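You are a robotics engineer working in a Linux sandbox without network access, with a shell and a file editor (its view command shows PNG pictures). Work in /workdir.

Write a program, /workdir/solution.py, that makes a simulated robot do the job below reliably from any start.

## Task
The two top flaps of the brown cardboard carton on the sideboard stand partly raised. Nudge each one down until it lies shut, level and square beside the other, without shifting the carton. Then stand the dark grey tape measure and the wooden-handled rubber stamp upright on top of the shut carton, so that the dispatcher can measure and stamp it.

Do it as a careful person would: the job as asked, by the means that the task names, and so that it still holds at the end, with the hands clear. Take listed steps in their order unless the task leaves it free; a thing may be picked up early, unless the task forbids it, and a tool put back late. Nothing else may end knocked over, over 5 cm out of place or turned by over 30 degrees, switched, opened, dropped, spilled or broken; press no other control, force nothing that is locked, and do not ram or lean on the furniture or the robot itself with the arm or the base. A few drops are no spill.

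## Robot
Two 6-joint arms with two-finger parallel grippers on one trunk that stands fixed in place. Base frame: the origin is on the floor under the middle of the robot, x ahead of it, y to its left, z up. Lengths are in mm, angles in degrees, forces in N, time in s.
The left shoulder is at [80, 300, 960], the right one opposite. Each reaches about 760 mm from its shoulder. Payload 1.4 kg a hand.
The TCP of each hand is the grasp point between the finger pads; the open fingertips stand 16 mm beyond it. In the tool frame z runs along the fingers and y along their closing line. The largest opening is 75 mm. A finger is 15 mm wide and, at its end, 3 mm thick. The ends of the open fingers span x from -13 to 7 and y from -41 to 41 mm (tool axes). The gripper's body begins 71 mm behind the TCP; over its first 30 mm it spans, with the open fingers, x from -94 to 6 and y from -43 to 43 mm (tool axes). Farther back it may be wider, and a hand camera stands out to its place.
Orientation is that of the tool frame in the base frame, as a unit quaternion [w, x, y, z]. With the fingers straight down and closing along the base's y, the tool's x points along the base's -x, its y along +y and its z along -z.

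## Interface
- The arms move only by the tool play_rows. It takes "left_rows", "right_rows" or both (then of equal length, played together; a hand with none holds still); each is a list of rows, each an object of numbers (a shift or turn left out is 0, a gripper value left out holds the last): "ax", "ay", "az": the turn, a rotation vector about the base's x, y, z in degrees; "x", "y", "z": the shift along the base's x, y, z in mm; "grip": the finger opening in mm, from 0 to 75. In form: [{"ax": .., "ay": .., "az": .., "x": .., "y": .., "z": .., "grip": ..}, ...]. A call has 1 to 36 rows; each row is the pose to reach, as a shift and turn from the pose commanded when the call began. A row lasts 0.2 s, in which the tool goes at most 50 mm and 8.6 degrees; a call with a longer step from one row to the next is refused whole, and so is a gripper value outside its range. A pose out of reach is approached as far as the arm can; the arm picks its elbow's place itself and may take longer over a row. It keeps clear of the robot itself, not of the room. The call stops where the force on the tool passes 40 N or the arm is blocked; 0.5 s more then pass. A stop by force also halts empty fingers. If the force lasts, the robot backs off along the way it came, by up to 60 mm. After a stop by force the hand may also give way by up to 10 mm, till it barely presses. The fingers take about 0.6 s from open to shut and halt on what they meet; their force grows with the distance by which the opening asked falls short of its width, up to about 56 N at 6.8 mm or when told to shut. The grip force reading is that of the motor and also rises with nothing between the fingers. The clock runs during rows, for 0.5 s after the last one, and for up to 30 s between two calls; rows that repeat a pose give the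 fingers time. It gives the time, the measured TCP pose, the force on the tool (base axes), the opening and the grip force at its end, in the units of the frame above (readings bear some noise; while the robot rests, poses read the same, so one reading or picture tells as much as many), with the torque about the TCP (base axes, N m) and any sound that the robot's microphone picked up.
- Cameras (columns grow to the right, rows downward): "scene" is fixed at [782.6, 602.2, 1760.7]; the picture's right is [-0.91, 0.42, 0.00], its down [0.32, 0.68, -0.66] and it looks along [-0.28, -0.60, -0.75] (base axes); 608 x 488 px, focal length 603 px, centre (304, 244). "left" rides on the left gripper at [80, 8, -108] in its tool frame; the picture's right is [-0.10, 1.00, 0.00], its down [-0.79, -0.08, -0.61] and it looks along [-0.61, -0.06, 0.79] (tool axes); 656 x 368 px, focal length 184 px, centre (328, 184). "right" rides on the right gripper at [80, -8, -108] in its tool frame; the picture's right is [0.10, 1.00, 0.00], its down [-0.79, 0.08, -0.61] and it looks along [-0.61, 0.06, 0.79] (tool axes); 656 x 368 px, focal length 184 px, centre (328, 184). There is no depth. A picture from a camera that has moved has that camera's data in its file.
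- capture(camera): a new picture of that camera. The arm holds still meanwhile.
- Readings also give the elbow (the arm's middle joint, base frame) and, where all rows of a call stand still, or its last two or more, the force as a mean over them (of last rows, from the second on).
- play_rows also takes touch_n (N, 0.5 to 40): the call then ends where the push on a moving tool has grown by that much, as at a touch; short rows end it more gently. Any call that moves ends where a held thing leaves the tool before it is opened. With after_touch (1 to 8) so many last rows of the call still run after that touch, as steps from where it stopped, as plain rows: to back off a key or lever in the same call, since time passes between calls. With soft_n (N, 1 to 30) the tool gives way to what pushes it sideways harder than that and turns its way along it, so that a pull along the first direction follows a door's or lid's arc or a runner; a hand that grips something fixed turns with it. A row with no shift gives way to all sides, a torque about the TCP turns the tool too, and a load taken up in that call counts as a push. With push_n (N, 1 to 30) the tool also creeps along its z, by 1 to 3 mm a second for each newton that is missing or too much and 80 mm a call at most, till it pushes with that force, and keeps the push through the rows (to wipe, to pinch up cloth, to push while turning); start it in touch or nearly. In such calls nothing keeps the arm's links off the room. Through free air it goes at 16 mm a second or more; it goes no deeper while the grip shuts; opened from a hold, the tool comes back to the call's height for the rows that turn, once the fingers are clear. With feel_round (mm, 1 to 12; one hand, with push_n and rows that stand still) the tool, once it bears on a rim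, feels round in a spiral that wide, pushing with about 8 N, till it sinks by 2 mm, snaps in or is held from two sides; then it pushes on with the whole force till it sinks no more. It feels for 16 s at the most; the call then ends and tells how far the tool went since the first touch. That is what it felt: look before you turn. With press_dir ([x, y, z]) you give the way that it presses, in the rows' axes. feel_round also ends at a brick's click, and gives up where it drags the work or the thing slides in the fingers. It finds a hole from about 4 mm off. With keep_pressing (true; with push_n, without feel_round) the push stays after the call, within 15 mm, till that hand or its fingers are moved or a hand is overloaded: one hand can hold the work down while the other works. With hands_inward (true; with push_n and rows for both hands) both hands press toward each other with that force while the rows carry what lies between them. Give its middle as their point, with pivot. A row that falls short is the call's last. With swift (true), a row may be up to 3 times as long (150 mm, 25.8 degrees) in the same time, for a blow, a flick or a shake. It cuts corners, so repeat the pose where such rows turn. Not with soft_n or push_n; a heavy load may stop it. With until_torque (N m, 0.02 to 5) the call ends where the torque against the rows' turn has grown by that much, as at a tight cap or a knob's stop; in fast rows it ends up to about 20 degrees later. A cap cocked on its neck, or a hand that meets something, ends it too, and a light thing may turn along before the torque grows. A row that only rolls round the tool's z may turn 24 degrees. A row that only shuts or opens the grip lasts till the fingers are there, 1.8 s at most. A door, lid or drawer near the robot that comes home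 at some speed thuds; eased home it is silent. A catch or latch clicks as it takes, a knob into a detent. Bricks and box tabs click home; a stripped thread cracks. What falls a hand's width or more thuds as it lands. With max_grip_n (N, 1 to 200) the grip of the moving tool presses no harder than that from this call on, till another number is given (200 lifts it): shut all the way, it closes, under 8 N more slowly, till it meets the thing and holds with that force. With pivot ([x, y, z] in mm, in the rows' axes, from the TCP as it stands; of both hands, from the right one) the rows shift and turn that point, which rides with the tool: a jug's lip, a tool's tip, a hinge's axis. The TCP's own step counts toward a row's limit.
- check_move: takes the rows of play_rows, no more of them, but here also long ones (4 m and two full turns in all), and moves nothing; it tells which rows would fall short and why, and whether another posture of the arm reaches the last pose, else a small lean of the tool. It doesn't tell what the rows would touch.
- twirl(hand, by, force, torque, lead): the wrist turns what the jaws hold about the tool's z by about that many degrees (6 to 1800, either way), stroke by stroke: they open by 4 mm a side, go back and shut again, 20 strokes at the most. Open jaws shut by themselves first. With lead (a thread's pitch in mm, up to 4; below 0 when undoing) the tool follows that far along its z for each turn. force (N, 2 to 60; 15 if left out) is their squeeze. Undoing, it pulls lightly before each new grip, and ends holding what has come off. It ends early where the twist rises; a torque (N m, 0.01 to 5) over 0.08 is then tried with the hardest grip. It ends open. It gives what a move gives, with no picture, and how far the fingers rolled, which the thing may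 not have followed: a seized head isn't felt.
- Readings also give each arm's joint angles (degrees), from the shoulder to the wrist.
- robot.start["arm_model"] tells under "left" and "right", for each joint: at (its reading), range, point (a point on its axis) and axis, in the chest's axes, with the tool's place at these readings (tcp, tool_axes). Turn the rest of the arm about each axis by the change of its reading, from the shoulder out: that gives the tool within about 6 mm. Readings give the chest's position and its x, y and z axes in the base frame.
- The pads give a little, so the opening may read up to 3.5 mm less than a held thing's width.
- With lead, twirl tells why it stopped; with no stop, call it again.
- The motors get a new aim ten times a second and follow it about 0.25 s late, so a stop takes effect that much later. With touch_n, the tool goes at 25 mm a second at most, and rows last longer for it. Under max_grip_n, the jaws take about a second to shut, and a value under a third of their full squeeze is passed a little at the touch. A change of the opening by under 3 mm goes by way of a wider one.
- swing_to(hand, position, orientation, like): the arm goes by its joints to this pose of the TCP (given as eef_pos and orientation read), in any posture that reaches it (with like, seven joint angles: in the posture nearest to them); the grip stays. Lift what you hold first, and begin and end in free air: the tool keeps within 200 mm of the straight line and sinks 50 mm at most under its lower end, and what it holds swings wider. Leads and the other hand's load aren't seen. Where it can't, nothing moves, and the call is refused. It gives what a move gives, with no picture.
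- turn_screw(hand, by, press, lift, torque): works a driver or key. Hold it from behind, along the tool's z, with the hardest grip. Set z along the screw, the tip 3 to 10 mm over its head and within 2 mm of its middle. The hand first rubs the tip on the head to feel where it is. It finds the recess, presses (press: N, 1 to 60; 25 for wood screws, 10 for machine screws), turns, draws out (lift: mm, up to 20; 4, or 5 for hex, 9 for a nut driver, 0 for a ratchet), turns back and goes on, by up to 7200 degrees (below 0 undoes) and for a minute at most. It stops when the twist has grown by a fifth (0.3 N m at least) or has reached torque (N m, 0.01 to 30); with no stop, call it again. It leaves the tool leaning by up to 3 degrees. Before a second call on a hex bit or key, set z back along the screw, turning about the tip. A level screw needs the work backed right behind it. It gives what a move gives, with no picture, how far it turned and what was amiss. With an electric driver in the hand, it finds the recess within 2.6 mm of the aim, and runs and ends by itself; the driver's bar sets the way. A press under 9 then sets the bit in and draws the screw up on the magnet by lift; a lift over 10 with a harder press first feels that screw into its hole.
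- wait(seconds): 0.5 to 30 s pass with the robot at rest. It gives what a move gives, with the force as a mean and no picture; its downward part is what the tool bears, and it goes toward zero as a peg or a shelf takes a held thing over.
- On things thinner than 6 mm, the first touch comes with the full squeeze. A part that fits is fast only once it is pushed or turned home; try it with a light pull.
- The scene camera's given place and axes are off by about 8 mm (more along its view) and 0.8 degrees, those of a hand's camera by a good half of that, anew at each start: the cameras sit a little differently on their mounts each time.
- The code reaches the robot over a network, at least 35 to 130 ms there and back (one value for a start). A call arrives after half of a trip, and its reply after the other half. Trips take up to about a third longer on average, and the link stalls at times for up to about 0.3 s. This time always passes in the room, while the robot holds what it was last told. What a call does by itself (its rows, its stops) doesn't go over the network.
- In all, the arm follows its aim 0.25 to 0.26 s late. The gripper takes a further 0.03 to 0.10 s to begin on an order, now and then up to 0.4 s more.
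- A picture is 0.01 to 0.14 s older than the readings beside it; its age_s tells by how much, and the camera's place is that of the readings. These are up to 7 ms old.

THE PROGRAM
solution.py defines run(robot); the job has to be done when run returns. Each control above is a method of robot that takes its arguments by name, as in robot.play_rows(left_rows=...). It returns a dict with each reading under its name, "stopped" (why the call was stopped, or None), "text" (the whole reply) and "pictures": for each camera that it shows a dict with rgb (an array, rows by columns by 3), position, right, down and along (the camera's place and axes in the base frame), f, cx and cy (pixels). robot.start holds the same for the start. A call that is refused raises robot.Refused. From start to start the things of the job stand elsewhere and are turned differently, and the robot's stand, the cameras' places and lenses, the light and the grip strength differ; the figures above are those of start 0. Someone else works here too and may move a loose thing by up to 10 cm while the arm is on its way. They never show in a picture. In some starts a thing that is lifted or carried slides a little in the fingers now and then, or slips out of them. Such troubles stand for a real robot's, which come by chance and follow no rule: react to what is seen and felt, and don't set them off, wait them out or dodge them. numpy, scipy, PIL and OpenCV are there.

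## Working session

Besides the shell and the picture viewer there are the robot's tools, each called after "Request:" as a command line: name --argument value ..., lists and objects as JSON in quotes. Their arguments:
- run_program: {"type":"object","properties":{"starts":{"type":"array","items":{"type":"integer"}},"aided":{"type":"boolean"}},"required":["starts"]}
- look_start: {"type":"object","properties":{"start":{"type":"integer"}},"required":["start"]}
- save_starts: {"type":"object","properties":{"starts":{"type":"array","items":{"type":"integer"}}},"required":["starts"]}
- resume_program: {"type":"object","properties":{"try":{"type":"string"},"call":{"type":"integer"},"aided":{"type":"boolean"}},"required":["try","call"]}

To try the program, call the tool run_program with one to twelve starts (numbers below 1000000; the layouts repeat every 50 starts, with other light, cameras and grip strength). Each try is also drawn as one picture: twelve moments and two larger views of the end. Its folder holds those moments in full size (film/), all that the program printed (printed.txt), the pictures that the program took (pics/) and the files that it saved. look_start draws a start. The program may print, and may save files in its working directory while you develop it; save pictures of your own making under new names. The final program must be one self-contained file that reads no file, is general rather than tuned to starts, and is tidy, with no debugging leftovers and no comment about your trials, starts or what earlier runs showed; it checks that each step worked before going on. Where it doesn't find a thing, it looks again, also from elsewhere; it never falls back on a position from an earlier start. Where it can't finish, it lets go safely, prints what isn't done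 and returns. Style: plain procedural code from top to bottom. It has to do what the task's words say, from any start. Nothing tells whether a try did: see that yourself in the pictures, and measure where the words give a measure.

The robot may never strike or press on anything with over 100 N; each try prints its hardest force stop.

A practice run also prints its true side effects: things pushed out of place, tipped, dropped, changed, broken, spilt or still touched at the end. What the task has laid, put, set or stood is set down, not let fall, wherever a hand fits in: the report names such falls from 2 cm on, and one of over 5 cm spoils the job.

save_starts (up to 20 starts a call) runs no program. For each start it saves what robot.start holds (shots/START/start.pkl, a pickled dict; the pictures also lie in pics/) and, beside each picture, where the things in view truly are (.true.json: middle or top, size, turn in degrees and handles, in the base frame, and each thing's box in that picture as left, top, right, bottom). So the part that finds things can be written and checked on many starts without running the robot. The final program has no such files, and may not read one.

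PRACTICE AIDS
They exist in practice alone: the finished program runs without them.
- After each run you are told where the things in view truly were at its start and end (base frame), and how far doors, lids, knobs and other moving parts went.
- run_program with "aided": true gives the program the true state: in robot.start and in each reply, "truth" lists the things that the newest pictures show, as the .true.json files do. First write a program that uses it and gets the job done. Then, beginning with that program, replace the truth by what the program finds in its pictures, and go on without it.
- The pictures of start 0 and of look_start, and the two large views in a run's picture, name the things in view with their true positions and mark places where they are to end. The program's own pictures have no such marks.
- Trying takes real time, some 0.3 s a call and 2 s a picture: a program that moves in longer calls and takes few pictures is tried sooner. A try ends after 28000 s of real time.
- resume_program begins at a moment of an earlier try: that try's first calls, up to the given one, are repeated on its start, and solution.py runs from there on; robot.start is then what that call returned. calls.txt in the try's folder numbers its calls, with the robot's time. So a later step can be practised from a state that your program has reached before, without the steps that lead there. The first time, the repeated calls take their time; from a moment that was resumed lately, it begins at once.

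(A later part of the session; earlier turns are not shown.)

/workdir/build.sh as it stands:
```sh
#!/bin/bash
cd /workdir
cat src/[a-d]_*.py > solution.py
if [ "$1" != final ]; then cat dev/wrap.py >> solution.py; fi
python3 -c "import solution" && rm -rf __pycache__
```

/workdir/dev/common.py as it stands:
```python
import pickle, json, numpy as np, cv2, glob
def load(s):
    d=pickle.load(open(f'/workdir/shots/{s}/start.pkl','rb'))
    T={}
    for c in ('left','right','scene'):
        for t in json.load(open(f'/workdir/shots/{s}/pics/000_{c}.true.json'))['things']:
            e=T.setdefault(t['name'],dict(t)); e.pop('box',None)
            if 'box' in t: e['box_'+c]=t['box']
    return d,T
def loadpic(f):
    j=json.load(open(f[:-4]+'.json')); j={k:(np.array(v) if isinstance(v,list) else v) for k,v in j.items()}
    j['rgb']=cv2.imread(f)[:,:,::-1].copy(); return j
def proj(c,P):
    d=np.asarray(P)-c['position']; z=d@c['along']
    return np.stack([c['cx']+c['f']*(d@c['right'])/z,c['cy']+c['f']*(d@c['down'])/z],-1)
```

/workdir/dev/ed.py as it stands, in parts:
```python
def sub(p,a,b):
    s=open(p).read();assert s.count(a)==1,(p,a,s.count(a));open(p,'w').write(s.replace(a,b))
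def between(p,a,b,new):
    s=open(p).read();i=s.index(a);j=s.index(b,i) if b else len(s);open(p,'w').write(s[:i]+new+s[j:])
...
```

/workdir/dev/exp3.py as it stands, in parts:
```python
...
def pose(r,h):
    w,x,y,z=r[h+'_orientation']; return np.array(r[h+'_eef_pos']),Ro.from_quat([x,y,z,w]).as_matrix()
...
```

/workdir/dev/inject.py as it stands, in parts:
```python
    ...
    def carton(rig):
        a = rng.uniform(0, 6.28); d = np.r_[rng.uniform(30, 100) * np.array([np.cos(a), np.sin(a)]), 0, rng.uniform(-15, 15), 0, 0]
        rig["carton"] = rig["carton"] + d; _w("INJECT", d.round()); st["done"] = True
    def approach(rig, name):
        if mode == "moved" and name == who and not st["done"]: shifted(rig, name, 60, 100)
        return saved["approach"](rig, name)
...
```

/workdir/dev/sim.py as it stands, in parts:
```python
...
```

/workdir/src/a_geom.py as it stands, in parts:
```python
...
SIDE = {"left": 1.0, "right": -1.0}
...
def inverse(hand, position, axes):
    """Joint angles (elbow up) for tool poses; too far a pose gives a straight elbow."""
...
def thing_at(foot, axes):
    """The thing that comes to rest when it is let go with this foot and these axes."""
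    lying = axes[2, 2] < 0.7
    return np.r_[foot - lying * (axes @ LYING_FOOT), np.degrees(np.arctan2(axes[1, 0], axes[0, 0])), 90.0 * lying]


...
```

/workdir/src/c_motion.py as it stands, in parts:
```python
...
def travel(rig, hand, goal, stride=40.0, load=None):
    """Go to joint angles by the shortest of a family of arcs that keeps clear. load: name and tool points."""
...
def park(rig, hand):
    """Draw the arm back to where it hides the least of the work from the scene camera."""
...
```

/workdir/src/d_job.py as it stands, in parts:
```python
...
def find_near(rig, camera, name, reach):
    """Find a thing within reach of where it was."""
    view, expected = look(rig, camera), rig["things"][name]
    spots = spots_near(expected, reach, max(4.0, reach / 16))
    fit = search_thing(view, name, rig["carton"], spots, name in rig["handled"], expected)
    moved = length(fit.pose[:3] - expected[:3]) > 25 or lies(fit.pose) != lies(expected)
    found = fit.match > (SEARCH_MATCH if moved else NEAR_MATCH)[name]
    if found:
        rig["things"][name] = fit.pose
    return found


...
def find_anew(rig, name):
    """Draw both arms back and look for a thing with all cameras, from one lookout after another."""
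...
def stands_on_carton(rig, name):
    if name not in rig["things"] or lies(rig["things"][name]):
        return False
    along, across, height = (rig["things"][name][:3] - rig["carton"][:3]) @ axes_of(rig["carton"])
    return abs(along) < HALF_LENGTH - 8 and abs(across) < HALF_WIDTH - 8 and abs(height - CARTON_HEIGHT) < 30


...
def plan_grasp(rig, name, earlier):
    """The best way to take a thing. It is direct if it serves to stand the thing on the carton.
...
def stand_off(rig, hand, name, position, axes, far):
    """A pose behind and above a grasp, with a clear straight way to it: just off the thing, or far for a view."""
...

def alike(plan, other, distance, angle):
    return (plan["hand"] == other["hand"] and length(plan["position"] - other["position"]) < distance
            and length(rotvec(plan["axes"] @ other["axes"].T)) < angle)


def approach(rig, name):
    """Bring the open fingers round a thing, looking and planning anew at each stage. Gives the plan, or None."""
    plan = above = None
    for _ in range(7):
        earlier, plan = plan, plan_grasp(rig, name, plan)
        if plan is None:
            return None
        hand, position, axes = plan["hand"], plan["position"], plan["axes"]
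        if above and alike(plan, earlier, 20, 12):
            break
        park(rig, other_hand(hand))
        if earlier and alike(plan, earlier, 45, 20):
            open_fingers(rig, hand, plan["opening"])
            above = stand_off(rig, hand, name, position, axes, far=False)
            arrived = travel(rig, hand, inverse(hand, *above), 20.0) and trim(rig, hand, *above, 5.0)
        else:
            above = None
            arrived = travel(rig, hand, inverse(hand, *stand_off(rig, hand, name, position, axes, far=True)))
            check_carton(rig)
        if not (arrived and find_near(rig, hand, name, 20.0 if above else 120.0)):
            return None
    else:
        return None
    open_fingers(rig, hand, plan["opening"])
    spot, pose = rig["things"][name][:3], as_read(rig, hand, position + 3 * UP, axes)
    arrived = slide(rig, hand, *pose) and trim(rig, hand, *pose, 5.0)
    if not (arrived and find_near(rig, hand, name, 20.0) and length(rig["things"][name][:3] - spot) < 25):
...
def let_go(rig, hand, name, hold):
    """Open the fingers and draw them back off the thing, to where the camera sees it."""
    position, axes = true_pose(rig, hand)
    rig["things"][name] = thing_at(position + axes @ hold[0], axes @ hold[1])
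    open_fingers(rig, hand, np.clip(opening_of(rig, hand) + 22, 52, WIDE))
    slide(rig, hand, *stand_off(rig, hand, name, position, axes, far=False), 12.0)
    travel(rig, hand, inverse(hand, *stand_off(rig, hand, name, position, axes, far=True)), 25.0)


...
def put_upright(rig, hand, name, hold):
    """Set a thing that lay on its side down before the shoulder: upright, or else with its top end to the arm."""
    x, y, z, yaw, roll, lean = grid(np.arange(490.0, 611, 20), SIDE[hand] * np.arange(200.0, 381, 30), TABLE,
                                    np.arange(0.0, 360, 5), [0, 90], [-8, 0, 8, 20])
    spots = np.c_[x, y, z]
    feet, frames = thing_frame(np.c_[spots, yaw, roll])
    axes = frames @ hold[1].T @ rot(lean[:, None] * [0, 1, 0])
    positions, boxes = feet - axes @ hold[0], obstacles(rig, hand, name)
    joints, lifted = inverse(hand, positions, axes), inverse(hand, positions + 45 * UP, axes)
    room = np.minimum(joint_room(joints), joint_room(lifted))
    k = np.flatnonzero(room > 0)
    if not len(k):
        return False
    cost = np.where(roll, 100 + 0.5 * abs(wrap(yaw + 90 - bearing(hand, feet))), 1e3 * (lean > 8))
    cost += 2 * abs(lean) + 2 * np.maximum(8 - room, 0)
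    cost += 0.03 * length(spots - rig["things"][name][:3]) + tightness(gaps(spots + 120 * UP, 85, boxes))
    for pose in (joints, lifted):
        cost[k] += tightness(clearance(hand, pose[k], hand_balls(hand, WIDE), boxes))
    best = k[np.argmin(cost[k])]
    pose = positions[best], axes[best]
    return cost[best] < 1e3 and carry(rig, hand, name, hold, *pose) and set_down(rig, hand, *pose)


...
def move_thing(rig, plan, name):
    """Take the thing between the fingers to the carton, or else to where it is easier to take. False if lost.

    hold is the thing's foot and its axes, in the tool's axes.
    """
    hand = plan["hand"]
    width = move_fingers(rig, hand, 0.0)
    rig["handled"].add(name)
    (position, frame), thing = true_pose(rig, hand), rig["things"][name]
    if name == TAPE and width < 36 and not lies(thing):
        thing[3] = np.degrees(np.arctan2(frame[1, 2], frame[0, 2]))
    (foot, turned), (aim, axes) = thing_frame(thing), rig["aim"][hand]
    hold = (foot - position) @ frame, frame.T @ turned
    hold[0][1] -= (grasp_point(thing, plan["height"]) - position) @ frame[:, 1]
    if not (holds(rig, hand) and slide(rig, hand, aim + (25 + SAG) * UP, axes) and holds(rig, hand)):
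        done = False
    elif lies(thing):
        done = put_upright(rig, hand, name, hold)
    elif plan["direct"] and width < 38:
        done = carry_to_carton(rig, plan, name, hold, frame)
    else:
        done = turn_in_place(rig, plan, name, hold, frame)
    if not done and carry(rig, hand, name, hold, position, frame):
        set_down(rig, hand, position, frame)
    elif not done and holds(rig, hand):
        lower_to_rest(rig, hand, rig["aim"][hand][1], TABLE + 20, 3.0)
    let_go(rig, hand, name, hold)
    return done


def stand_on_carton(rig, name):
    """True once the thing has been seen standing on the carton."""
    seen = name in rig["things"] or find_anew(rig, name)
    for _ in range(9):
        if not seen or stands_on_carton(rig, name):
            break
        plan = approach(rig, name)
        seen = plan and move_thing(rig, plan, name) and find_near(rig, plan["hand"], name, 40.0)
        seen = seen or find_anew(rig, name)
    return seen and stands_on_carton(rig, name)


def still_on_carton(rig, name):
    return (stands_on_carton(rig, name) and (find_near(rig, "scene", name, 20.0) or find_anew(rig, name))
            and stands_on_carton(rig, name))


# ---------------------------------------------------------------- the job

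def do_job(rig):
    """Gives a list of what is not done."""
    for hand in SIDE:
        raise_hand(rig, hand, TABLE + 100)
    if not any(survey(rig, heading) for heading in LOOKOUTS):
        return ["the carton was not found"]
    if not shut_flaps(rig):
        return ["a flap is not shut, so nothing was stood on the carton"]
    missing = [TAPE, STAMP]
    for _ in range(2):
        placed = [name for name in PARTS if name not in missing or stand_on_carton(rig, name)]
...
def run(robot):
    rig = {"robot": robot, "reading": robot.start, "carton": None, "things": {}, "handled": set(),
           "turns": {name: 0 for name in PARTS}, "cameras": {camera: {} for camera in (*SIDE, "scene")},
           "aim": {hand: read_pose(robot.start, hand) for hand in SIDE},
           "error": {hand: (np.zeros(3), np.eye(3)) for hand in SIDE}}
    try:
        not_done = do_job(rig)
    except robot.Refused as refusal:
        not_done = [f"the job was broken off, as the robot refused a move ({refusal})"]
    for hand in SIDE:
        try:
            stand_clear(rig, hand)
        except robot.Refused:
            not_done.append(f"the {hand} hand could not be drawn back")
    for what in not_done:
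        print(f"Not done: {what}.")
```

```bash
cd /workdir && cat dev/ed.py dev/wrap.py dev/inject.py dev/lg.sh dev/sum.py && ls runs | tail -50 | tr '\n' ' '
```

```text
def sub(p,a,b):
    s=open(p).read();assert s.count(a)==1,(p,a,s.count(a));open(p,'w').write(s.replace(a,b))
def between(p,a,b,new):
    s=open(p).read();i=s.index(a);j=s.index(b,i) if b else len(s);open(p,'w').write(s[:i]+new+s[j:])
A,B,C,D=['/workdir/src/'+n for n in('a_geom.py','b_vision.py','c_motion.py','d_job.py')]


# ================= development logging (not part of the final program)
import time as _time, traceback as _tb, pickle as _pk
np.set_printoptions(precision=1, suppress=True, linewidth=200)
_S = {"depth": 0, "n": 0, "truth": {}, "log": None, "clock": 0, "npic": 0}
def _w(*a):
    _S["log"].write("[%3d %5.1f] " % (_S["n"], _S["clock"]) + "  " * _S["depth"] + " ".join(str(x) for x in a) + "\n"); _S["log"].flush()
def _short(r):
    if isinstance(r, dict):
        return "{" + " ".join(f"{k}={_short(v)}" for k, v in r.items() if k not in ("rgb", "ground", "free", "colour", "axes", "centre", "f", "pivot", "eye", "robot", "reading")) + "}"
    if isinstance(r, np.ndarray):
        if r.shape == (3, 3): return "R" + str(rotvec(r)) if np.trace(r) > 2.5 else "A(h%.0f t%.0f r%.0f)" % (np.degrees(np.arctan2(r[1, 2], r[0, 2])), np.degrees(np.arccos(-r[2, 2])), np.degrees(np.arctan2(r[2,1],-r[2,0])))
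        return str(r) if r.size <= 8 else "arr" + str(r.shape)
    if isinstance(r, (tuple, list)): return "(" + ", ".join(_short(x) for x in r[:6]) + ")"
    if isinstance(r, (float, np.floating)): return "%.2f" % r
    return str(r)
class _Robot:
    def __init__(s, r): s.r = r; s.start = r.start; s.Refused = r.Refused; s.note(r.start)
    def note(s, out):
        for t in out.get("truth") or []:
            _S["truth"][t["name"]] = t
        _S["clock"] = out.get("clock", _S["clock"])
    def __getattr__(s, name):
        f = getattr(s.r, name)
        def g(**k):
            out = f(**k); _S["n"] += 1; s.note(out)
            if name == "play_rows":
                for h in SIDE:
                    if h + "_rows" in k:
                        _w(".", h[0], len(k[h + "_rows"]), "->", np.array(out[h + "_eef_pos"]), _short(read_pose(out, h)[1]), "F", np.array(out[h + "_contact_force"]), "T", out[h+"_ft_torque"], "o", out[h + "_opening"], "g", out[h + "_gripper_force"], ("STOP " + str(out["stopped"])) if out["stopped"] else "", [l for l in out["text"].splitlines() if "sound" in l.lower() or "hear" in l.lower()] or "", _held(out, h))
                _S["last"] = out
            elif name == "capture":
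                _S["npic"] += 1
                _w("capture", k, "pic", _S["npic"])
                _pk.dump({"camera": k["camera"], "reading": {**_S.get("last", s.start), "pictures": out["pictures"]}, "truth": dict(_S["truth"]), "rig": {a: b for a, b in _S.get("rig", {}).items() if a not in ("robot", "reading")}}, open("cap%03d.pkl" % _S["npic"], "wb"))
            return out
        return g
def _held(out, h):
    p, R = read_pose(out, h)
    for n in (TAPE, STAMP):
        t = _S["truth"].get(n)
        if t and out[h + "_opening"] < 45 and length(np.array(t["centre"]) - p) < 70:
            return "HELD %s z%d t%s" % (((np.array(t["centre"]) - p) @ R).round(), t["centre"][2], t.get("tilt"))
    return str([_S["truth"][n].get("now") for n in _S["truth"] if "flap" in n] or "") if _S.get("rig") and _S["rig"]["carton"] is not None and _S["rig"]["carton"][4:].max() > 6 else ""
def _truth():
    T = _S["truth"]; o = []
    for n in ("untaped carton", TAPE, STAMP):
        if n in T: o.append("%s %s y%.0f t%s" % (n.split()[-1], np.array(T[n]["centre"]), T[n].get("yaw", 0), T[n].get("tilt")))
    o += [str(T[n].get("now")) for n in T if "flap" in n]
    return " | ".join(o)
def _logged(name, state):
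    f = globals()[name]
    def g(*a, **k):
        rig = a[0] if isinstance(a[0], dict) and "aim" in a[0] else None
        if rig: _S["rig"] = rig
        _w(name, *[_short(x) for x in a[1:]]); _S["depth"] += 1; t = _time.process_time()
        try: r = f(*a, **k)
        finally: _S["depth"] -= 1
        if name == "look" and a[1] in SIDE: _w("error", _short(rig["error"][a[1]]))
        _w(name, "=>", _short(r), "cpu %.1f" % (_time.process_time() - t))
        if state and rig:
            _w("   BELIEF", _short(rig["carton"]), _short(rig["things"]))
            if _S["truth"]: _w("   TRUTH ", _truth())
        return r
    globals()[name] = g
for _n in "survey check_carton find_near find_in find_anew let_go check_hold".split():
    if _n in globals(): _logged(_n, True)
for _n in "search_thing search_carton fit_flaps plan_nudge nudge_flap plan_grasp approach set_down turn_in_place put_upright carry_to_carton stand_on_carton lower_to_rest park travel trim move_fingers raise_hand move_thing look".split():
    if _n in globals(): _logged(_n, False)
_run = run
def run(robot):
    _S["log"] = open("log.txt", "w"); _S["truth"] = {}; _S["n"] = 0; _S["npic"] = 0
    try: _run(_Robot(robot))
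    except Exception:
        _w(_tb.format_exc()); print(_tb.format_exc()[-600:])
    print("clock %.0f calls %d" % (_S["clock"], _S["n"]))

# ---- dev only: emulate troubles to exercise the recovery code
_run2 = run
def run(robot):
    rng = np.random.default_rng(int(robot.start["pictures"]["scene"]["rgb"].sum()))
    mode = MODES[rng.integers(len(MODES))]; who = [TAPE, STAMP][rng.integers(2)]; st = {"done": False}
    print("INJECT", mode, who)
    G = globals(); saved = {k: G[k] for k in ("approach", "find_near", "nudge_flap", "play", "carry_to_carton")}
    def shifted(rig, name, lo, hi):
        t = rig["things"][name]
        for _ in range(500):
            a = rng.uniform(0, 6.28); n = t + np.r_[rng.uniform(lo, hi) * np.array([np.cos(a), np.sin(a)]), 0, rng.uniform(-20, 20)]
            if gaps(n[:3] + 40 * UP, 65, carton_boxes(rig["carton"])[:1]) >= -25.5 and 400 < n[0] < 700 and gaps(n[:3] + 100 * UP, 65, carton_boxes(rig["carton"])[:1]) > 0: break
        _w("INJECT", (n - t).round()); rig["things"][name] = n; st["done"] = True
    def carton(rig):
        a = rng.uniform(0, 6.28); d = np.r_[rng.uniform(30, 100) * np.array([np.cos(a), np.sin(a)]), 0, rng.uniform(-15, 15), 0, 0]
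        rig["carton"] = rig["carton"] + d; _w("INJECT", d.round()); st["done"] = True
    def approach(rig, name):
        if mode == "moved" and name == who and not st["done"]: shifted(rig, name, 60, 100)
        return saved["approach"](rig, name)
    def find_near(rig, cam, name, reach):
        if mode == "late" and name == who and reach > 100 and not st.get("over"):
            if not st["done"]: saved["find_near"](rig, cam, name, reach); shifted(rig, name, 70, 100)
            return True
        if st["done"]: st["over"] = True
        return saved["find_near"](rig, cam, name, reach)
    def nudge_flap(rig, flap):
        if mode == "carton" and not st["done"]: carton(rig)
        return saved["nudge_flap"](rig, flap)
    def carry_to_carton(rig, plan, name, *a):
        st["carry"] = name
        return saved["carry_to_carton"](rig, plan, name, *a)
    def play(rig, hand, P, R, stride):
        if mode.startswith("slip") and st.get("carry") == who and not st["done"]:
            k = int(len(P) * {"slip0": rng.uniform(.1, .2), "slip1": rng.uniform(.2, .8), "slip2": 1}[mode]); st["done"] = True
            saved["play"](rig, hand, P[:k], R[:k], stride); _w("INJECT slip", k)
            move_fingers(rig, hand, 45.0); move_fingers(rig, hand, 0.0)
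            return False
        return saved["play"](rig, hand, P, R, stride)
    G.update(approach=approach, find_near=find_near, nudge_flap=nudge_flap, play=play, carry_to_carton=carry_to_carton)
    try: _run2(robot)
    finally: G.update(saved)
#!/bin/bash
# lg.sh dir from to
awk -v a=$2 -v b=$3 '{n=substr($0,2,3)+0} n>=a&&n<=b' /workdir/runs/$1/log.txt | grep -vE "BELIEF|=> True|search_thing [tr]|fit_flaps \[|find_near [lr]|plan_grasp [tr]|park [lr]|hold_of [lr]|grip [lr]|check_carton \{" | sed -E 's/ +/ /g; s/ T \[[^]]*\]//; s/ g [0-9.]+//; s/ cpu.*//; s/^\[ ?([0-9]+) [0-9.]+\]/\1/; s/\{.camera.: //' | cut -c1-170
import sys,re,glob,numpy as np
# compact trace: plans, grips, and every change of the true state
for d in sys.argv[1:]:
    out=[];last={};mute=False
    for l in open(d+'/log.txt'):
        m=re.match(r'\[\s*(\d+)\s+[\d.]+\]\s*(.*)',l)
        if not m: out.append(l.strip());continue
        n,t=m.groups()
        if t.startswith('TRUTH'):
            for k,v,y,ti in re.findall(r'(\w+) \[([^\]]*)\] y(-?\d+) t(\w+)',t):
                v=np.array(v.split()+[y,ti],float)
                if k in last and abs(v-last[k]).max()>1.5: out.append(f"<{k[:2]}@{n} {' '.join('%d'%x for x in v-last[k])}>")
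                if k not in last or abs(v-last[k]).max()>1.5: last[k]=v
        elif t.startswith('approach =>'):
            m=re.search(r'hand=(\w).*opening=(\d+).*direct=(\w)',t); out.append('A:'+('/'.join(m.groups()) if m else 'None'))
        elif t.startswith('find_in'): mute='=>' not in t; out+=['LOST'] if 'False' in t and not mute else []
        elif t.startswith('search_thing =>') and not mute: out.append(re.search(r'(\.\d+), [-\d.]+\) cpu',t).group(1))
        elif t.startswith('move_fingers =>'): out.append('g%.0f'%float(t.split()[2]))
        elif 'STOP' in t: out.append(f'STOP@{n}:'+t.split('STOP')[1][:40])
        elif re.match(r'\w+ => (False|None)',t) and t.split()[0] not in('nudge_flap','let_go','stand_on_carton','raise_hand'): out.append(f'!{t.split()[0]}@{n}')
        elif t.startswith('nudge_flap') and '=>' not in t: out.append('F')
        elif t.startswith('find_anew') and '=>' not in t: out.append(f'ANEW@{n}')
        if 'sees_carton=False' in t: out.append(f'nc{n}')
        if t.startswith('INJECT'): out.append(re.sub(r'[ .]+',' ',t))
        if 'heard' in t: out.append(f'*{n}')
    print(d.split('/')[-1],' '.join(out))
010_start51 010_start52 011_start1003 011_start13 011_start18 011_start20004 011_start30 011_start345607 011_start38 011_start50 011_start5011 011_start654333 011_start777709 011_start98712 012_start1020 012_start105 012_start1122 012_start1224 012_start206 012_start308 012_start410 012_start514 012_start615 012_start716 012_start817 012_start919 013_start2100 013_start2151 013_start2202 013_start2253 013_start2304 013_start2355 013_start2406 013_start2457 013_start2508 013_start2559 013_start2611 013_start410 014_start3000 014_start3012 014_start3013 014_start3015 014_start3016 014_start3018 014_start3020 014_start3022 014_start3024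 014_start3026 014_start3030 014_start3033 
```

```bash
cd /workdir && cat dev/sim.py && nproc
```

```text
"""Kinematic dry run: perfect arm, noisy perception; audits the clearance of every commanded path."""
import sys,os,inspect,numpy as np,types,collections,time
os.environ['OMP_NUM_THREADS']='1'
sys.path.insert(0,'/workdir/dev')
from common import load
np.set_printoptions(precision=0,suppress=True,linewidth=200)
SRC=os.environ.get('SRC','/workdir/src')
S=types.ModuleType('S'); exec(''.join(open(f'{SRC}/{n}').read() for n in sorted(os.listdir(SRC)) if n.endswith('.py')),S.__dict__)
UP=S.UP; W={}; V=int(os.environ.get('V',0))
def vec(name): return S.thing_at(*W['things'][name])
def boxes_of(name):
    p,R=W['things'][name]; return [(p+R@(q.max(0)+q.min(0))/2,R,np.ptp(q,axis=0)/2) for q in S.PARTS[name]]
def boxgap(c,r,boxes):
    g=np.full(c.shape[:-1],999.)
    for m,a,h in boxes:
        o=abs((c-m)@a)-h; g=np.minimum(g,S.length(np.maximum(o,0))+np.minimum(o.max(-1),0))
    return g-r
def note(k,v):
    if v<W['min'].get(k,(999,))[0]: W['min'][k]=(v,W['phase'])
def play(rig,hand,P,R,stride,*a,**k):
    names=[f.function for f in inspect.stack(0)[1:6]]
    W['phase']='<'.join(n for n in names[:3] if n not in('stand_on_carton','do_job','run','<listcomp>'))
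    W['calls']+=1
    i=np.linspace(0,len(P)-1,30).astype(int); j=S.inverse(hand,P[i],R[i]); j=np.clip(j,S.JOINT_LOW-[4,4,14,4,4,4],S.JOINT_HIGH+4)
    p,A=S.forward(hand,j)[:2]
    note('reach',-S.length(p-P[i]).max())
    c,r=S.arm_balls(hand,j,S.hand_balls(hand,S.opening_of(rig,hand)))
    held=W['held'].get(hand)
    nudging='nudge_flap' in names and 'travel' not in names
    if not nudging: note('carton',boxgap(c,r,S.carton_boxes(W['carton'])).min())
    if 'raise_hand' not in names: note('table',S.gaps(c,r,[]).min())
    for n in W['things']:
        if not(held and held[0]==n): note('own' if n==W.get('target') else 'other',boxgap(c,r,boxes_of(n)).min())
    if held:
        pts=p[:,None]+(np.vstack(S.PARTS[held[0]])@held[2].T+held[1])@np.swapaxes(A,1,2)
        if 'set_down' not in names and 'lower_to_rest' not in names:
            g=boxgap(pts,0,S.carton_boxes(W['carton'])).min(1)
            if g[0]>3: note('load',g.min())
        for n in W['things']:
            if n!=held[0]: note('other',boxgap(pts,0,boxes_of(n)).min())
        W['things'][held[0]]=(p[-1]+A[-1]@held[1],A[-1]@held[2])
    setpose(rig['reading'],hand,p[-1],A[-1]); rig['aim'][hand]=(P[-1],R[-1])
    if V>1: print('   ',W['phase'],hand,p[-1],j[-1])
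    return True
def setpose(r,hand,p,A):
    q=S.Rotation.from_matrix(A).as_quat(); r[hand+'_eef_pos']=p; r[hand+'_orientation']=[q[3],*q[:3]]
def surface(p):
    a=(p-W['carton'][:3])@S.rot(W['carton'][3]*UP); return 920+130*(abs(a[0])<140 and abs(a[1])<100)
def lower(rig,hand,axes,lowest,stride):
    held=W['held'].get(hand); p=rig['aim'][hand][0]
    if held:
        q,R=W['things'][held[0]]; d=(np.vstack(S.PARTS[held[0]])@R.T+q)[:,2].min()-surface(q+30*R[:,2])
    else: d=p[2]-lowest-25; W['carton'][W['flap']]=0
    return S.slide(rig,hand,p-d*UP,axes)
def fingers(rig,hand,opening,force=40):
    p,A=S.pose_of(rig,hand); held=W['held'].pop(hand,None)
    if held:
        q,R=W['things'][held[0]]; lean=np.degrees(np.arccos(min(1,R[2,2]))); k=2 if lean<45 else 1
        note('lean',-(lean if k==2 else np.degrees(np.arccos(min(abs(R[2,1]),1)))))
        u=R[:,k]*np.sign(R[2,k]); ax=np.cross(u,UP); R=S.rot(np.degrees(np.arcsin(min(S.length(ax),1)))*ax/(S.length(ax)+1e-9))@R
        W['things'][held[0]]=(np.r_[q[:2],surface(q+30*R[:,2])+(0 if k==2 else 16)],R); W['trace']+='UL'[k==1]+'^'*int(surface(q)>1000)+' '
        if V: print('  release',held[0],vec(held[0]),'lean %.0f'%lean,S.inverse(hand,p,A))
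    if opening==0:
        for n,(q,R) in W['things'].items():
            if S.length(q+45*R[:,2]-p)<35:
                W['held'][hand]=(n,(q-p)@A-[0,(q+(33 if n==S.TAPE else 60)*R[:,2]-p)@A[:,1],0],A.T@R); W['trace']+=n[0].upper()+hand[0]
                opening=29 if n==S.STAMP else 32 if abs(A[:,1]@R[:,1])>0.6 else 66
                if opening==32:
                    y=A.T@R[:,1]; y*=np.sign(y[1]); ax=np.cross(y,[0,1,0]); W['held'][hand]=(n,W['held'][hand][1],S.rot(np.degrees(np.arcsin(S.length(ax)))*ax/(S.length(ax)+1e-9))@A.T@R)
                if V: print('  grasp',n,hand,vec(n),S.inverse(hand,p,A))
    rig['reading'][hand+'_gripper_force']=36*(hand in W['held']); rig['reading'][hand+'_opening']=opening; return opening
def noisy(name,s):
    v=vec(name); v[:4]+=W['rng'].normal(size=4)*[s,s,s/2,s/2]; return v
def survey(rig,h):
    rig['carton']=W['carton'].copy()
    for hand in S.SIDE: S.go_to_lookout(rig,hand,h)
    for n in S.PARTS: rig['things'][n]=noisy(n,5)
    return True
def check_carton(rig,flaps=False): rig['carton']=W['carton'].copy(); return True
def find_near(rig,cam,name,reach):
    if S.length(vec(name)[:3]-rig['things'][name][:3])>reach+20: return False
    rig['things'][name]=noisy(name,5 if reach>100 else 1.5); return True
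def find_in(rig,views,name): rig['things'][name]=noisy(name,5); W['trace']+='? '; return True
_nudge,_appr,_shut=S.nudge_flap,S.approach,S.shut_flaps
def nudge(rig,flap): W['flap']=flap; return _nudge(rig,flap)
def appr(rig,name): W['target']=name; return _appr(rig,name)
def shut(rig):
    if 'F' not in W['mode']: W['carton'][4:]=0; rig['carton'][4:]=0
    return _shut(rig)
S.__dict__.update(play=play,lower_to_rest=lower,move_fingers=fingers,survey=survey,check_carton=check_carton,find_near=find_near,find_in=find_in,
    look=lambda rig,c:{'sees_carton':True},nudge_flap=nudge,approach=appr,shut_flaps=shut,print=lambda t:W.__setitem__('trace',W['trace']+'NOTDONE '))
def one(seed,mode):
    d,T=load(seed%40); rng=np.random.default_rng(seed); W.clear(); c=T['untaped carton']
    W.update(rng=rng,mode=mode,carton=np.r_[c['centre'][:2],920,c['yaw'],34,34.],things={},held={},min={},calls=0,trace='',phase='')
    for n in S.PARTS:
        t=T.get(n) or {'centre':[560,-330 if n==S.TAPE else 330],'yaw':0}; p=np.r_[t['centre'][:2],920.]; yaw=t['yaw']
        W['things'][n]=(p,S.rot(yaw*UP))
        if seed>=40:
            for _ in range(200):
                q=p+rng.uniform(0,100)*S.rot(rng.uniform(0,360)*UP)[:,0]; R=S.rot(rng.uniform(0,360)*UP)
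                if boxgap(np.vstack(S.PARTS[n])@R.T+q,0,S.carton_boxes(W['carton'])).min()>30 and 390<q[0]<710: W['things'][n]=(q,R); break
    if 'L' in mode:
        n=S.TAPE if 't' in mode else S.STAMP; p=W['things'][n][0]; W['carton'][4:]=0
        goal=W['carton'][:3]+60*(S.arm_base('left' if p[1]>0 else 'right')-W['carton'][:3])/600
        while True:
            m=p+rng.uniform(0,1)*(goal-p)+np.r_[rng.normal(size=2)*30,0]; R=S.rot(rng.uniform(0,360)*UP)@S.rot([90,0,0]); m[2]=surface(m)+16; q=m-33*R[:,2]
            if m[0]>380 and(m[2]>1000 or boxgap(np.vstack(S.PARTS[n])@R.T+q,0,S.carton_boxes(W['carton'])).min()>8): break
        W['things'][n]=(q,R); W['trace']+='%s gap%.0f '%(vec(n),boxgap(np.vstack(S.PARTS[n])@R.T+q,0,S.carton_boxes(W['carton'])).min())
    d['stopped']=None
    S.run(types.SimpleNamespace(start=d,Refused=KeyboardInterrupt))
    return seed,W['trace'],W['calls'],dict(W['min'])
LIM={'carton':8,'table':3,'other':10,'own':-11,'load':8,'reach':-12,'lean':-16}
def job(a): return one(*a)
if __name__=='__main__':
    import multiprocessing as mp
    a,b=map(int,sys.argv[1:3]); mode=sys.argv[3] if len(sys.argv)>3 else ''; bad=collections.Counter(); t=time.time(); calls=[]; grips=[]
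    for seed,tr,n,m in (map if V else mp.Pool(2).imap)(job,[(s,mode) for s in range(a,b)]):
        f=[f'{k} {v:.0f} {ph}' for k,(v,ph) in m.items() if v<LIM[k]]; calls.append(n); grips.append(tr.count('U')+tr.count('L'))
        bad.update(k for k,(v,ph) in m.items() if v<LIM[k]); bad['notdone']+='NOTDONE' in tr; bad['hit']+=m['carton'][0]<0
        if (f or 'NOTDONE' in tr or 'A' in mode) and 'q' not in mode: print(seed,tr,'|',' | '.join(f))
    print(dict(bad),'calls %.1f grips %.2f'%(np.mean(calls),np.mean(grips)),'%.0fs'%(time.time()-t))
2
```

```bash
cd /workdir && cp -r src /tmp/src_v14 && cat > /tmp/e1.py <<'EOF'
import sys; sys.path.insert(0,'/workdir/dev')
from ed import *
sub(D,'''np.arange(490.0, 611, 20), SIDE[hand]''','''np.arange(515.0, 636, 20), SIDE[hand]''')
sub(D,'''        earlier, plan = plan, plan_grasp(rig, name, plan)
        if plan is None:
            return None''','''        earlier, plan = plan, plan_grasp(rig, name, plan)
        if plan is None or stands_on_carton(rig, name):
            return None''')
sub(D,'''    rig["handled"].add(name)
''','')
sub(D,'''    rig["things"][name] = thing_at(position + axes @ hold[0], axes @ hold[1])
''','''    rig["things"][name] = thing_at(position + axes @ hold[0], axes @ hold[1])
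    rig["released"][name] = hand, position, axes
''')
s=open(D).read().replace('rig["handled"]','rig["released"]').replace('"handled": set()','"released": {}'); open(D,'w').write(s)
between(D,'def stand_on_carton(','# ---------------------------------------------------------------- the job','''def stand_on_carton(rig, name):
    """True once the thing has been seen standing on the carton."""
    seen = name in rig["things"] or find_anew(rig, name)
    for _ in range(9):
        if not seen or stands_on_carton(rig, name):
            break
        plan = approach(rig, name)
        if plan:
            seen = move_thing(rig, plan, name) and find_near(rig, plan["hand"], name, 40.0)
        else:
            seen = stands_on_carton(rig, name)
        seen = seen or find_anew(rig, name)
    return seen and stands_on_carton(rig, name)


def still_on_carton(rig, name):
    """Check on a thing by the scene camera or, where that leaves doubt, from close by."""
    placed = rig["things"][name]
    if find_near(rig, "scene", name, 20.0) and stands_on_carton(rig, name):
        return True
    rig["things"][name], seen = placed, False
    if name in rig["released"]:
        hand, position, axes = rig["released"][name]
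        seen = go_to_view(rig, hand, name, position, axes) and find_near(rig, hand, name, 40.0)
        park(rig, hand)
    return (seen or find_anew(rig, name)) and stands_on_carton(rig, name)


''')
sub(D,'''def alike(plan''','''def go_to_view(rig, hand, name, position, axes, stride=40.0):
    """Bring the hand to where its camera sees the thing that it would hold at this pose."""
    return travel(rig, hand, inverse(hand, *stand_off(rig, hand, name, position, axes, far=True)), stride)


def alike(plan''')
sub(D,'''            arrived = travel(rig, hand, inverse(hand, *stand_off(rig, hand, name, position, axes, far=True)))
''','''            arrived = go_to_view(rig, hand, name, position, axes)
''')
sub(D,'''    travel(rig, hand, inverse(hand, *stand_off(rig, hand, name, position, axes, far=True)), 25.0)
''','''    go_to_view(rig, hand, name, position, axes, 25.0)
''')
EOF
python3 /tmp/e1.py && sed -i 's/who = \[TAPE, STAMP\]\[rng.integers(2)\]/who = VICTIMS[rng.integers(len(VICTIMS))]/' dev/inject.py && export OMP_NUM_THREADS=1 && python3 dev/sim.py 0 40 Lt && python3 dev/sim.py 0 40 Ls
```

```text
4 [ 615.   47. 1050.   29.   90.] gap-0 TrL TrU TrU^ RlU^  | lean -20 slide<lower<set_down
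7 [ 644.  -77. 1050.   81.   90.] gap-0 TrL ? TlL ? TrL ? TrL ? TrL ? TrL ? TrL ? TrL ? TrL ? RlU^ TrL ? TrL ? TrL ? TrL ? TrL ? TrL ? TrL ? TrL ? TrL ? NOTDONE  | 
15 [ 670. -146.  920.  -56.   90.] gap19 TrU TrU^ RlU^  | load 8 travel<carry<put_upright
16 [512. -89. 920. 125.  90.] gap9 ? TrL TrL TrU TrU^ RlU^  | carton 7 slide<trim<approach
19 [ 453.  -85. 1050. -166.   90.] gap-0 TlU TlU TlU^ RlU^  | carton 6 slide<trim<approach
25 [ 595. -231.  920.  -77.   90.] gap26 ? ? ? ? ? ? ? ? ? RrU^ ? ? ? ? ? ? ? ? ? NOTDONE  | 
39 [ 522.  -57. 1050. -123.   90.] gap-0 TlU TlU^ RlU^  | carton 8 slide<trim<approach
{'notdone': 2, 'hit': np.int64(0), 'lean': 1, 'load': 1, 'carton': 3} calls 50.5 grips 4.17 169s
1 [641. 168. 920. 147.  90.] gap38 TrU TrU^ ? RlL RlU RlU^  | carton 3 slide<approach<appr
4 [ 623.  124. 1050.   29.   90.] gap1 TlU TlU^ RlL^ ? RlL^ ? RlL^ ? RlL^ ? RlL^ ? ? ? RlL^ ? RlL^ ? RlL^ ? RlL^ ? RlL^ ? RlL^ ? RlL^ ? RlL^ ? RlL^ ? RlL^ ? RlL^ ? NOTDONE  | other -2 travel<carry<move_thing
12 [653. 261. 920.  65.  90.] gap50 TlU^ RlL RlU RlU^  | carton 8 travel<carry<carry_to_carton
17 [ 590.   39. 1050.  133.   90.] gap1 TrU^ RlL RlU RlU^  | carton 7 slide<approach<appr
21 [ 552.   49. 1050.   32.   90.] gap1 TrU^ ? ? ? ? ? ? ? RrU RrU^  | other 0 slide<trim<approach
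28 [ 586.   40. 1050.   12.   90.] gap1 TrU^ RlL^ ? RlL^ ? RlL^ ? RlL^ ? RlL^ ? RlL^ ? RlL^ ? RlL^ ? RlL^ ? RlL^ ? RlL^ ? RlL^ ? RlL^ ? RlL^ ? RlL^ ? RlL^ ? RlL^ ? RlL^ ? NOTDONE  | 
29 [588. 305. 920.  95.  90.] gap11 TrU^ RlL ? RlL ? RlL ? RlL ? RlL ? RlL ? RlL ? RlL ? RlL ? RlL ? RlL ? RlL ? RlL ? RlL ? RlL ? RlL ? RlL ? RlL ? NOTDONE  | load 8 travel<carry<move_thing
{'notdone': 3, 'hit': np.int64(0), 'carton': 3, 'other': 2, 'load': 1} calls 57.6 grips 4.88 208s
```

```bash
cd /workdir && ./build.sh && cat dev/inject.py >> solution.py && echo 'MODES=["slip1"]; VICTIMS=[TAPE]' >> solution.py && python3 -c "import solution"; rm -rf __pycache__
```

```text
(no output)
```

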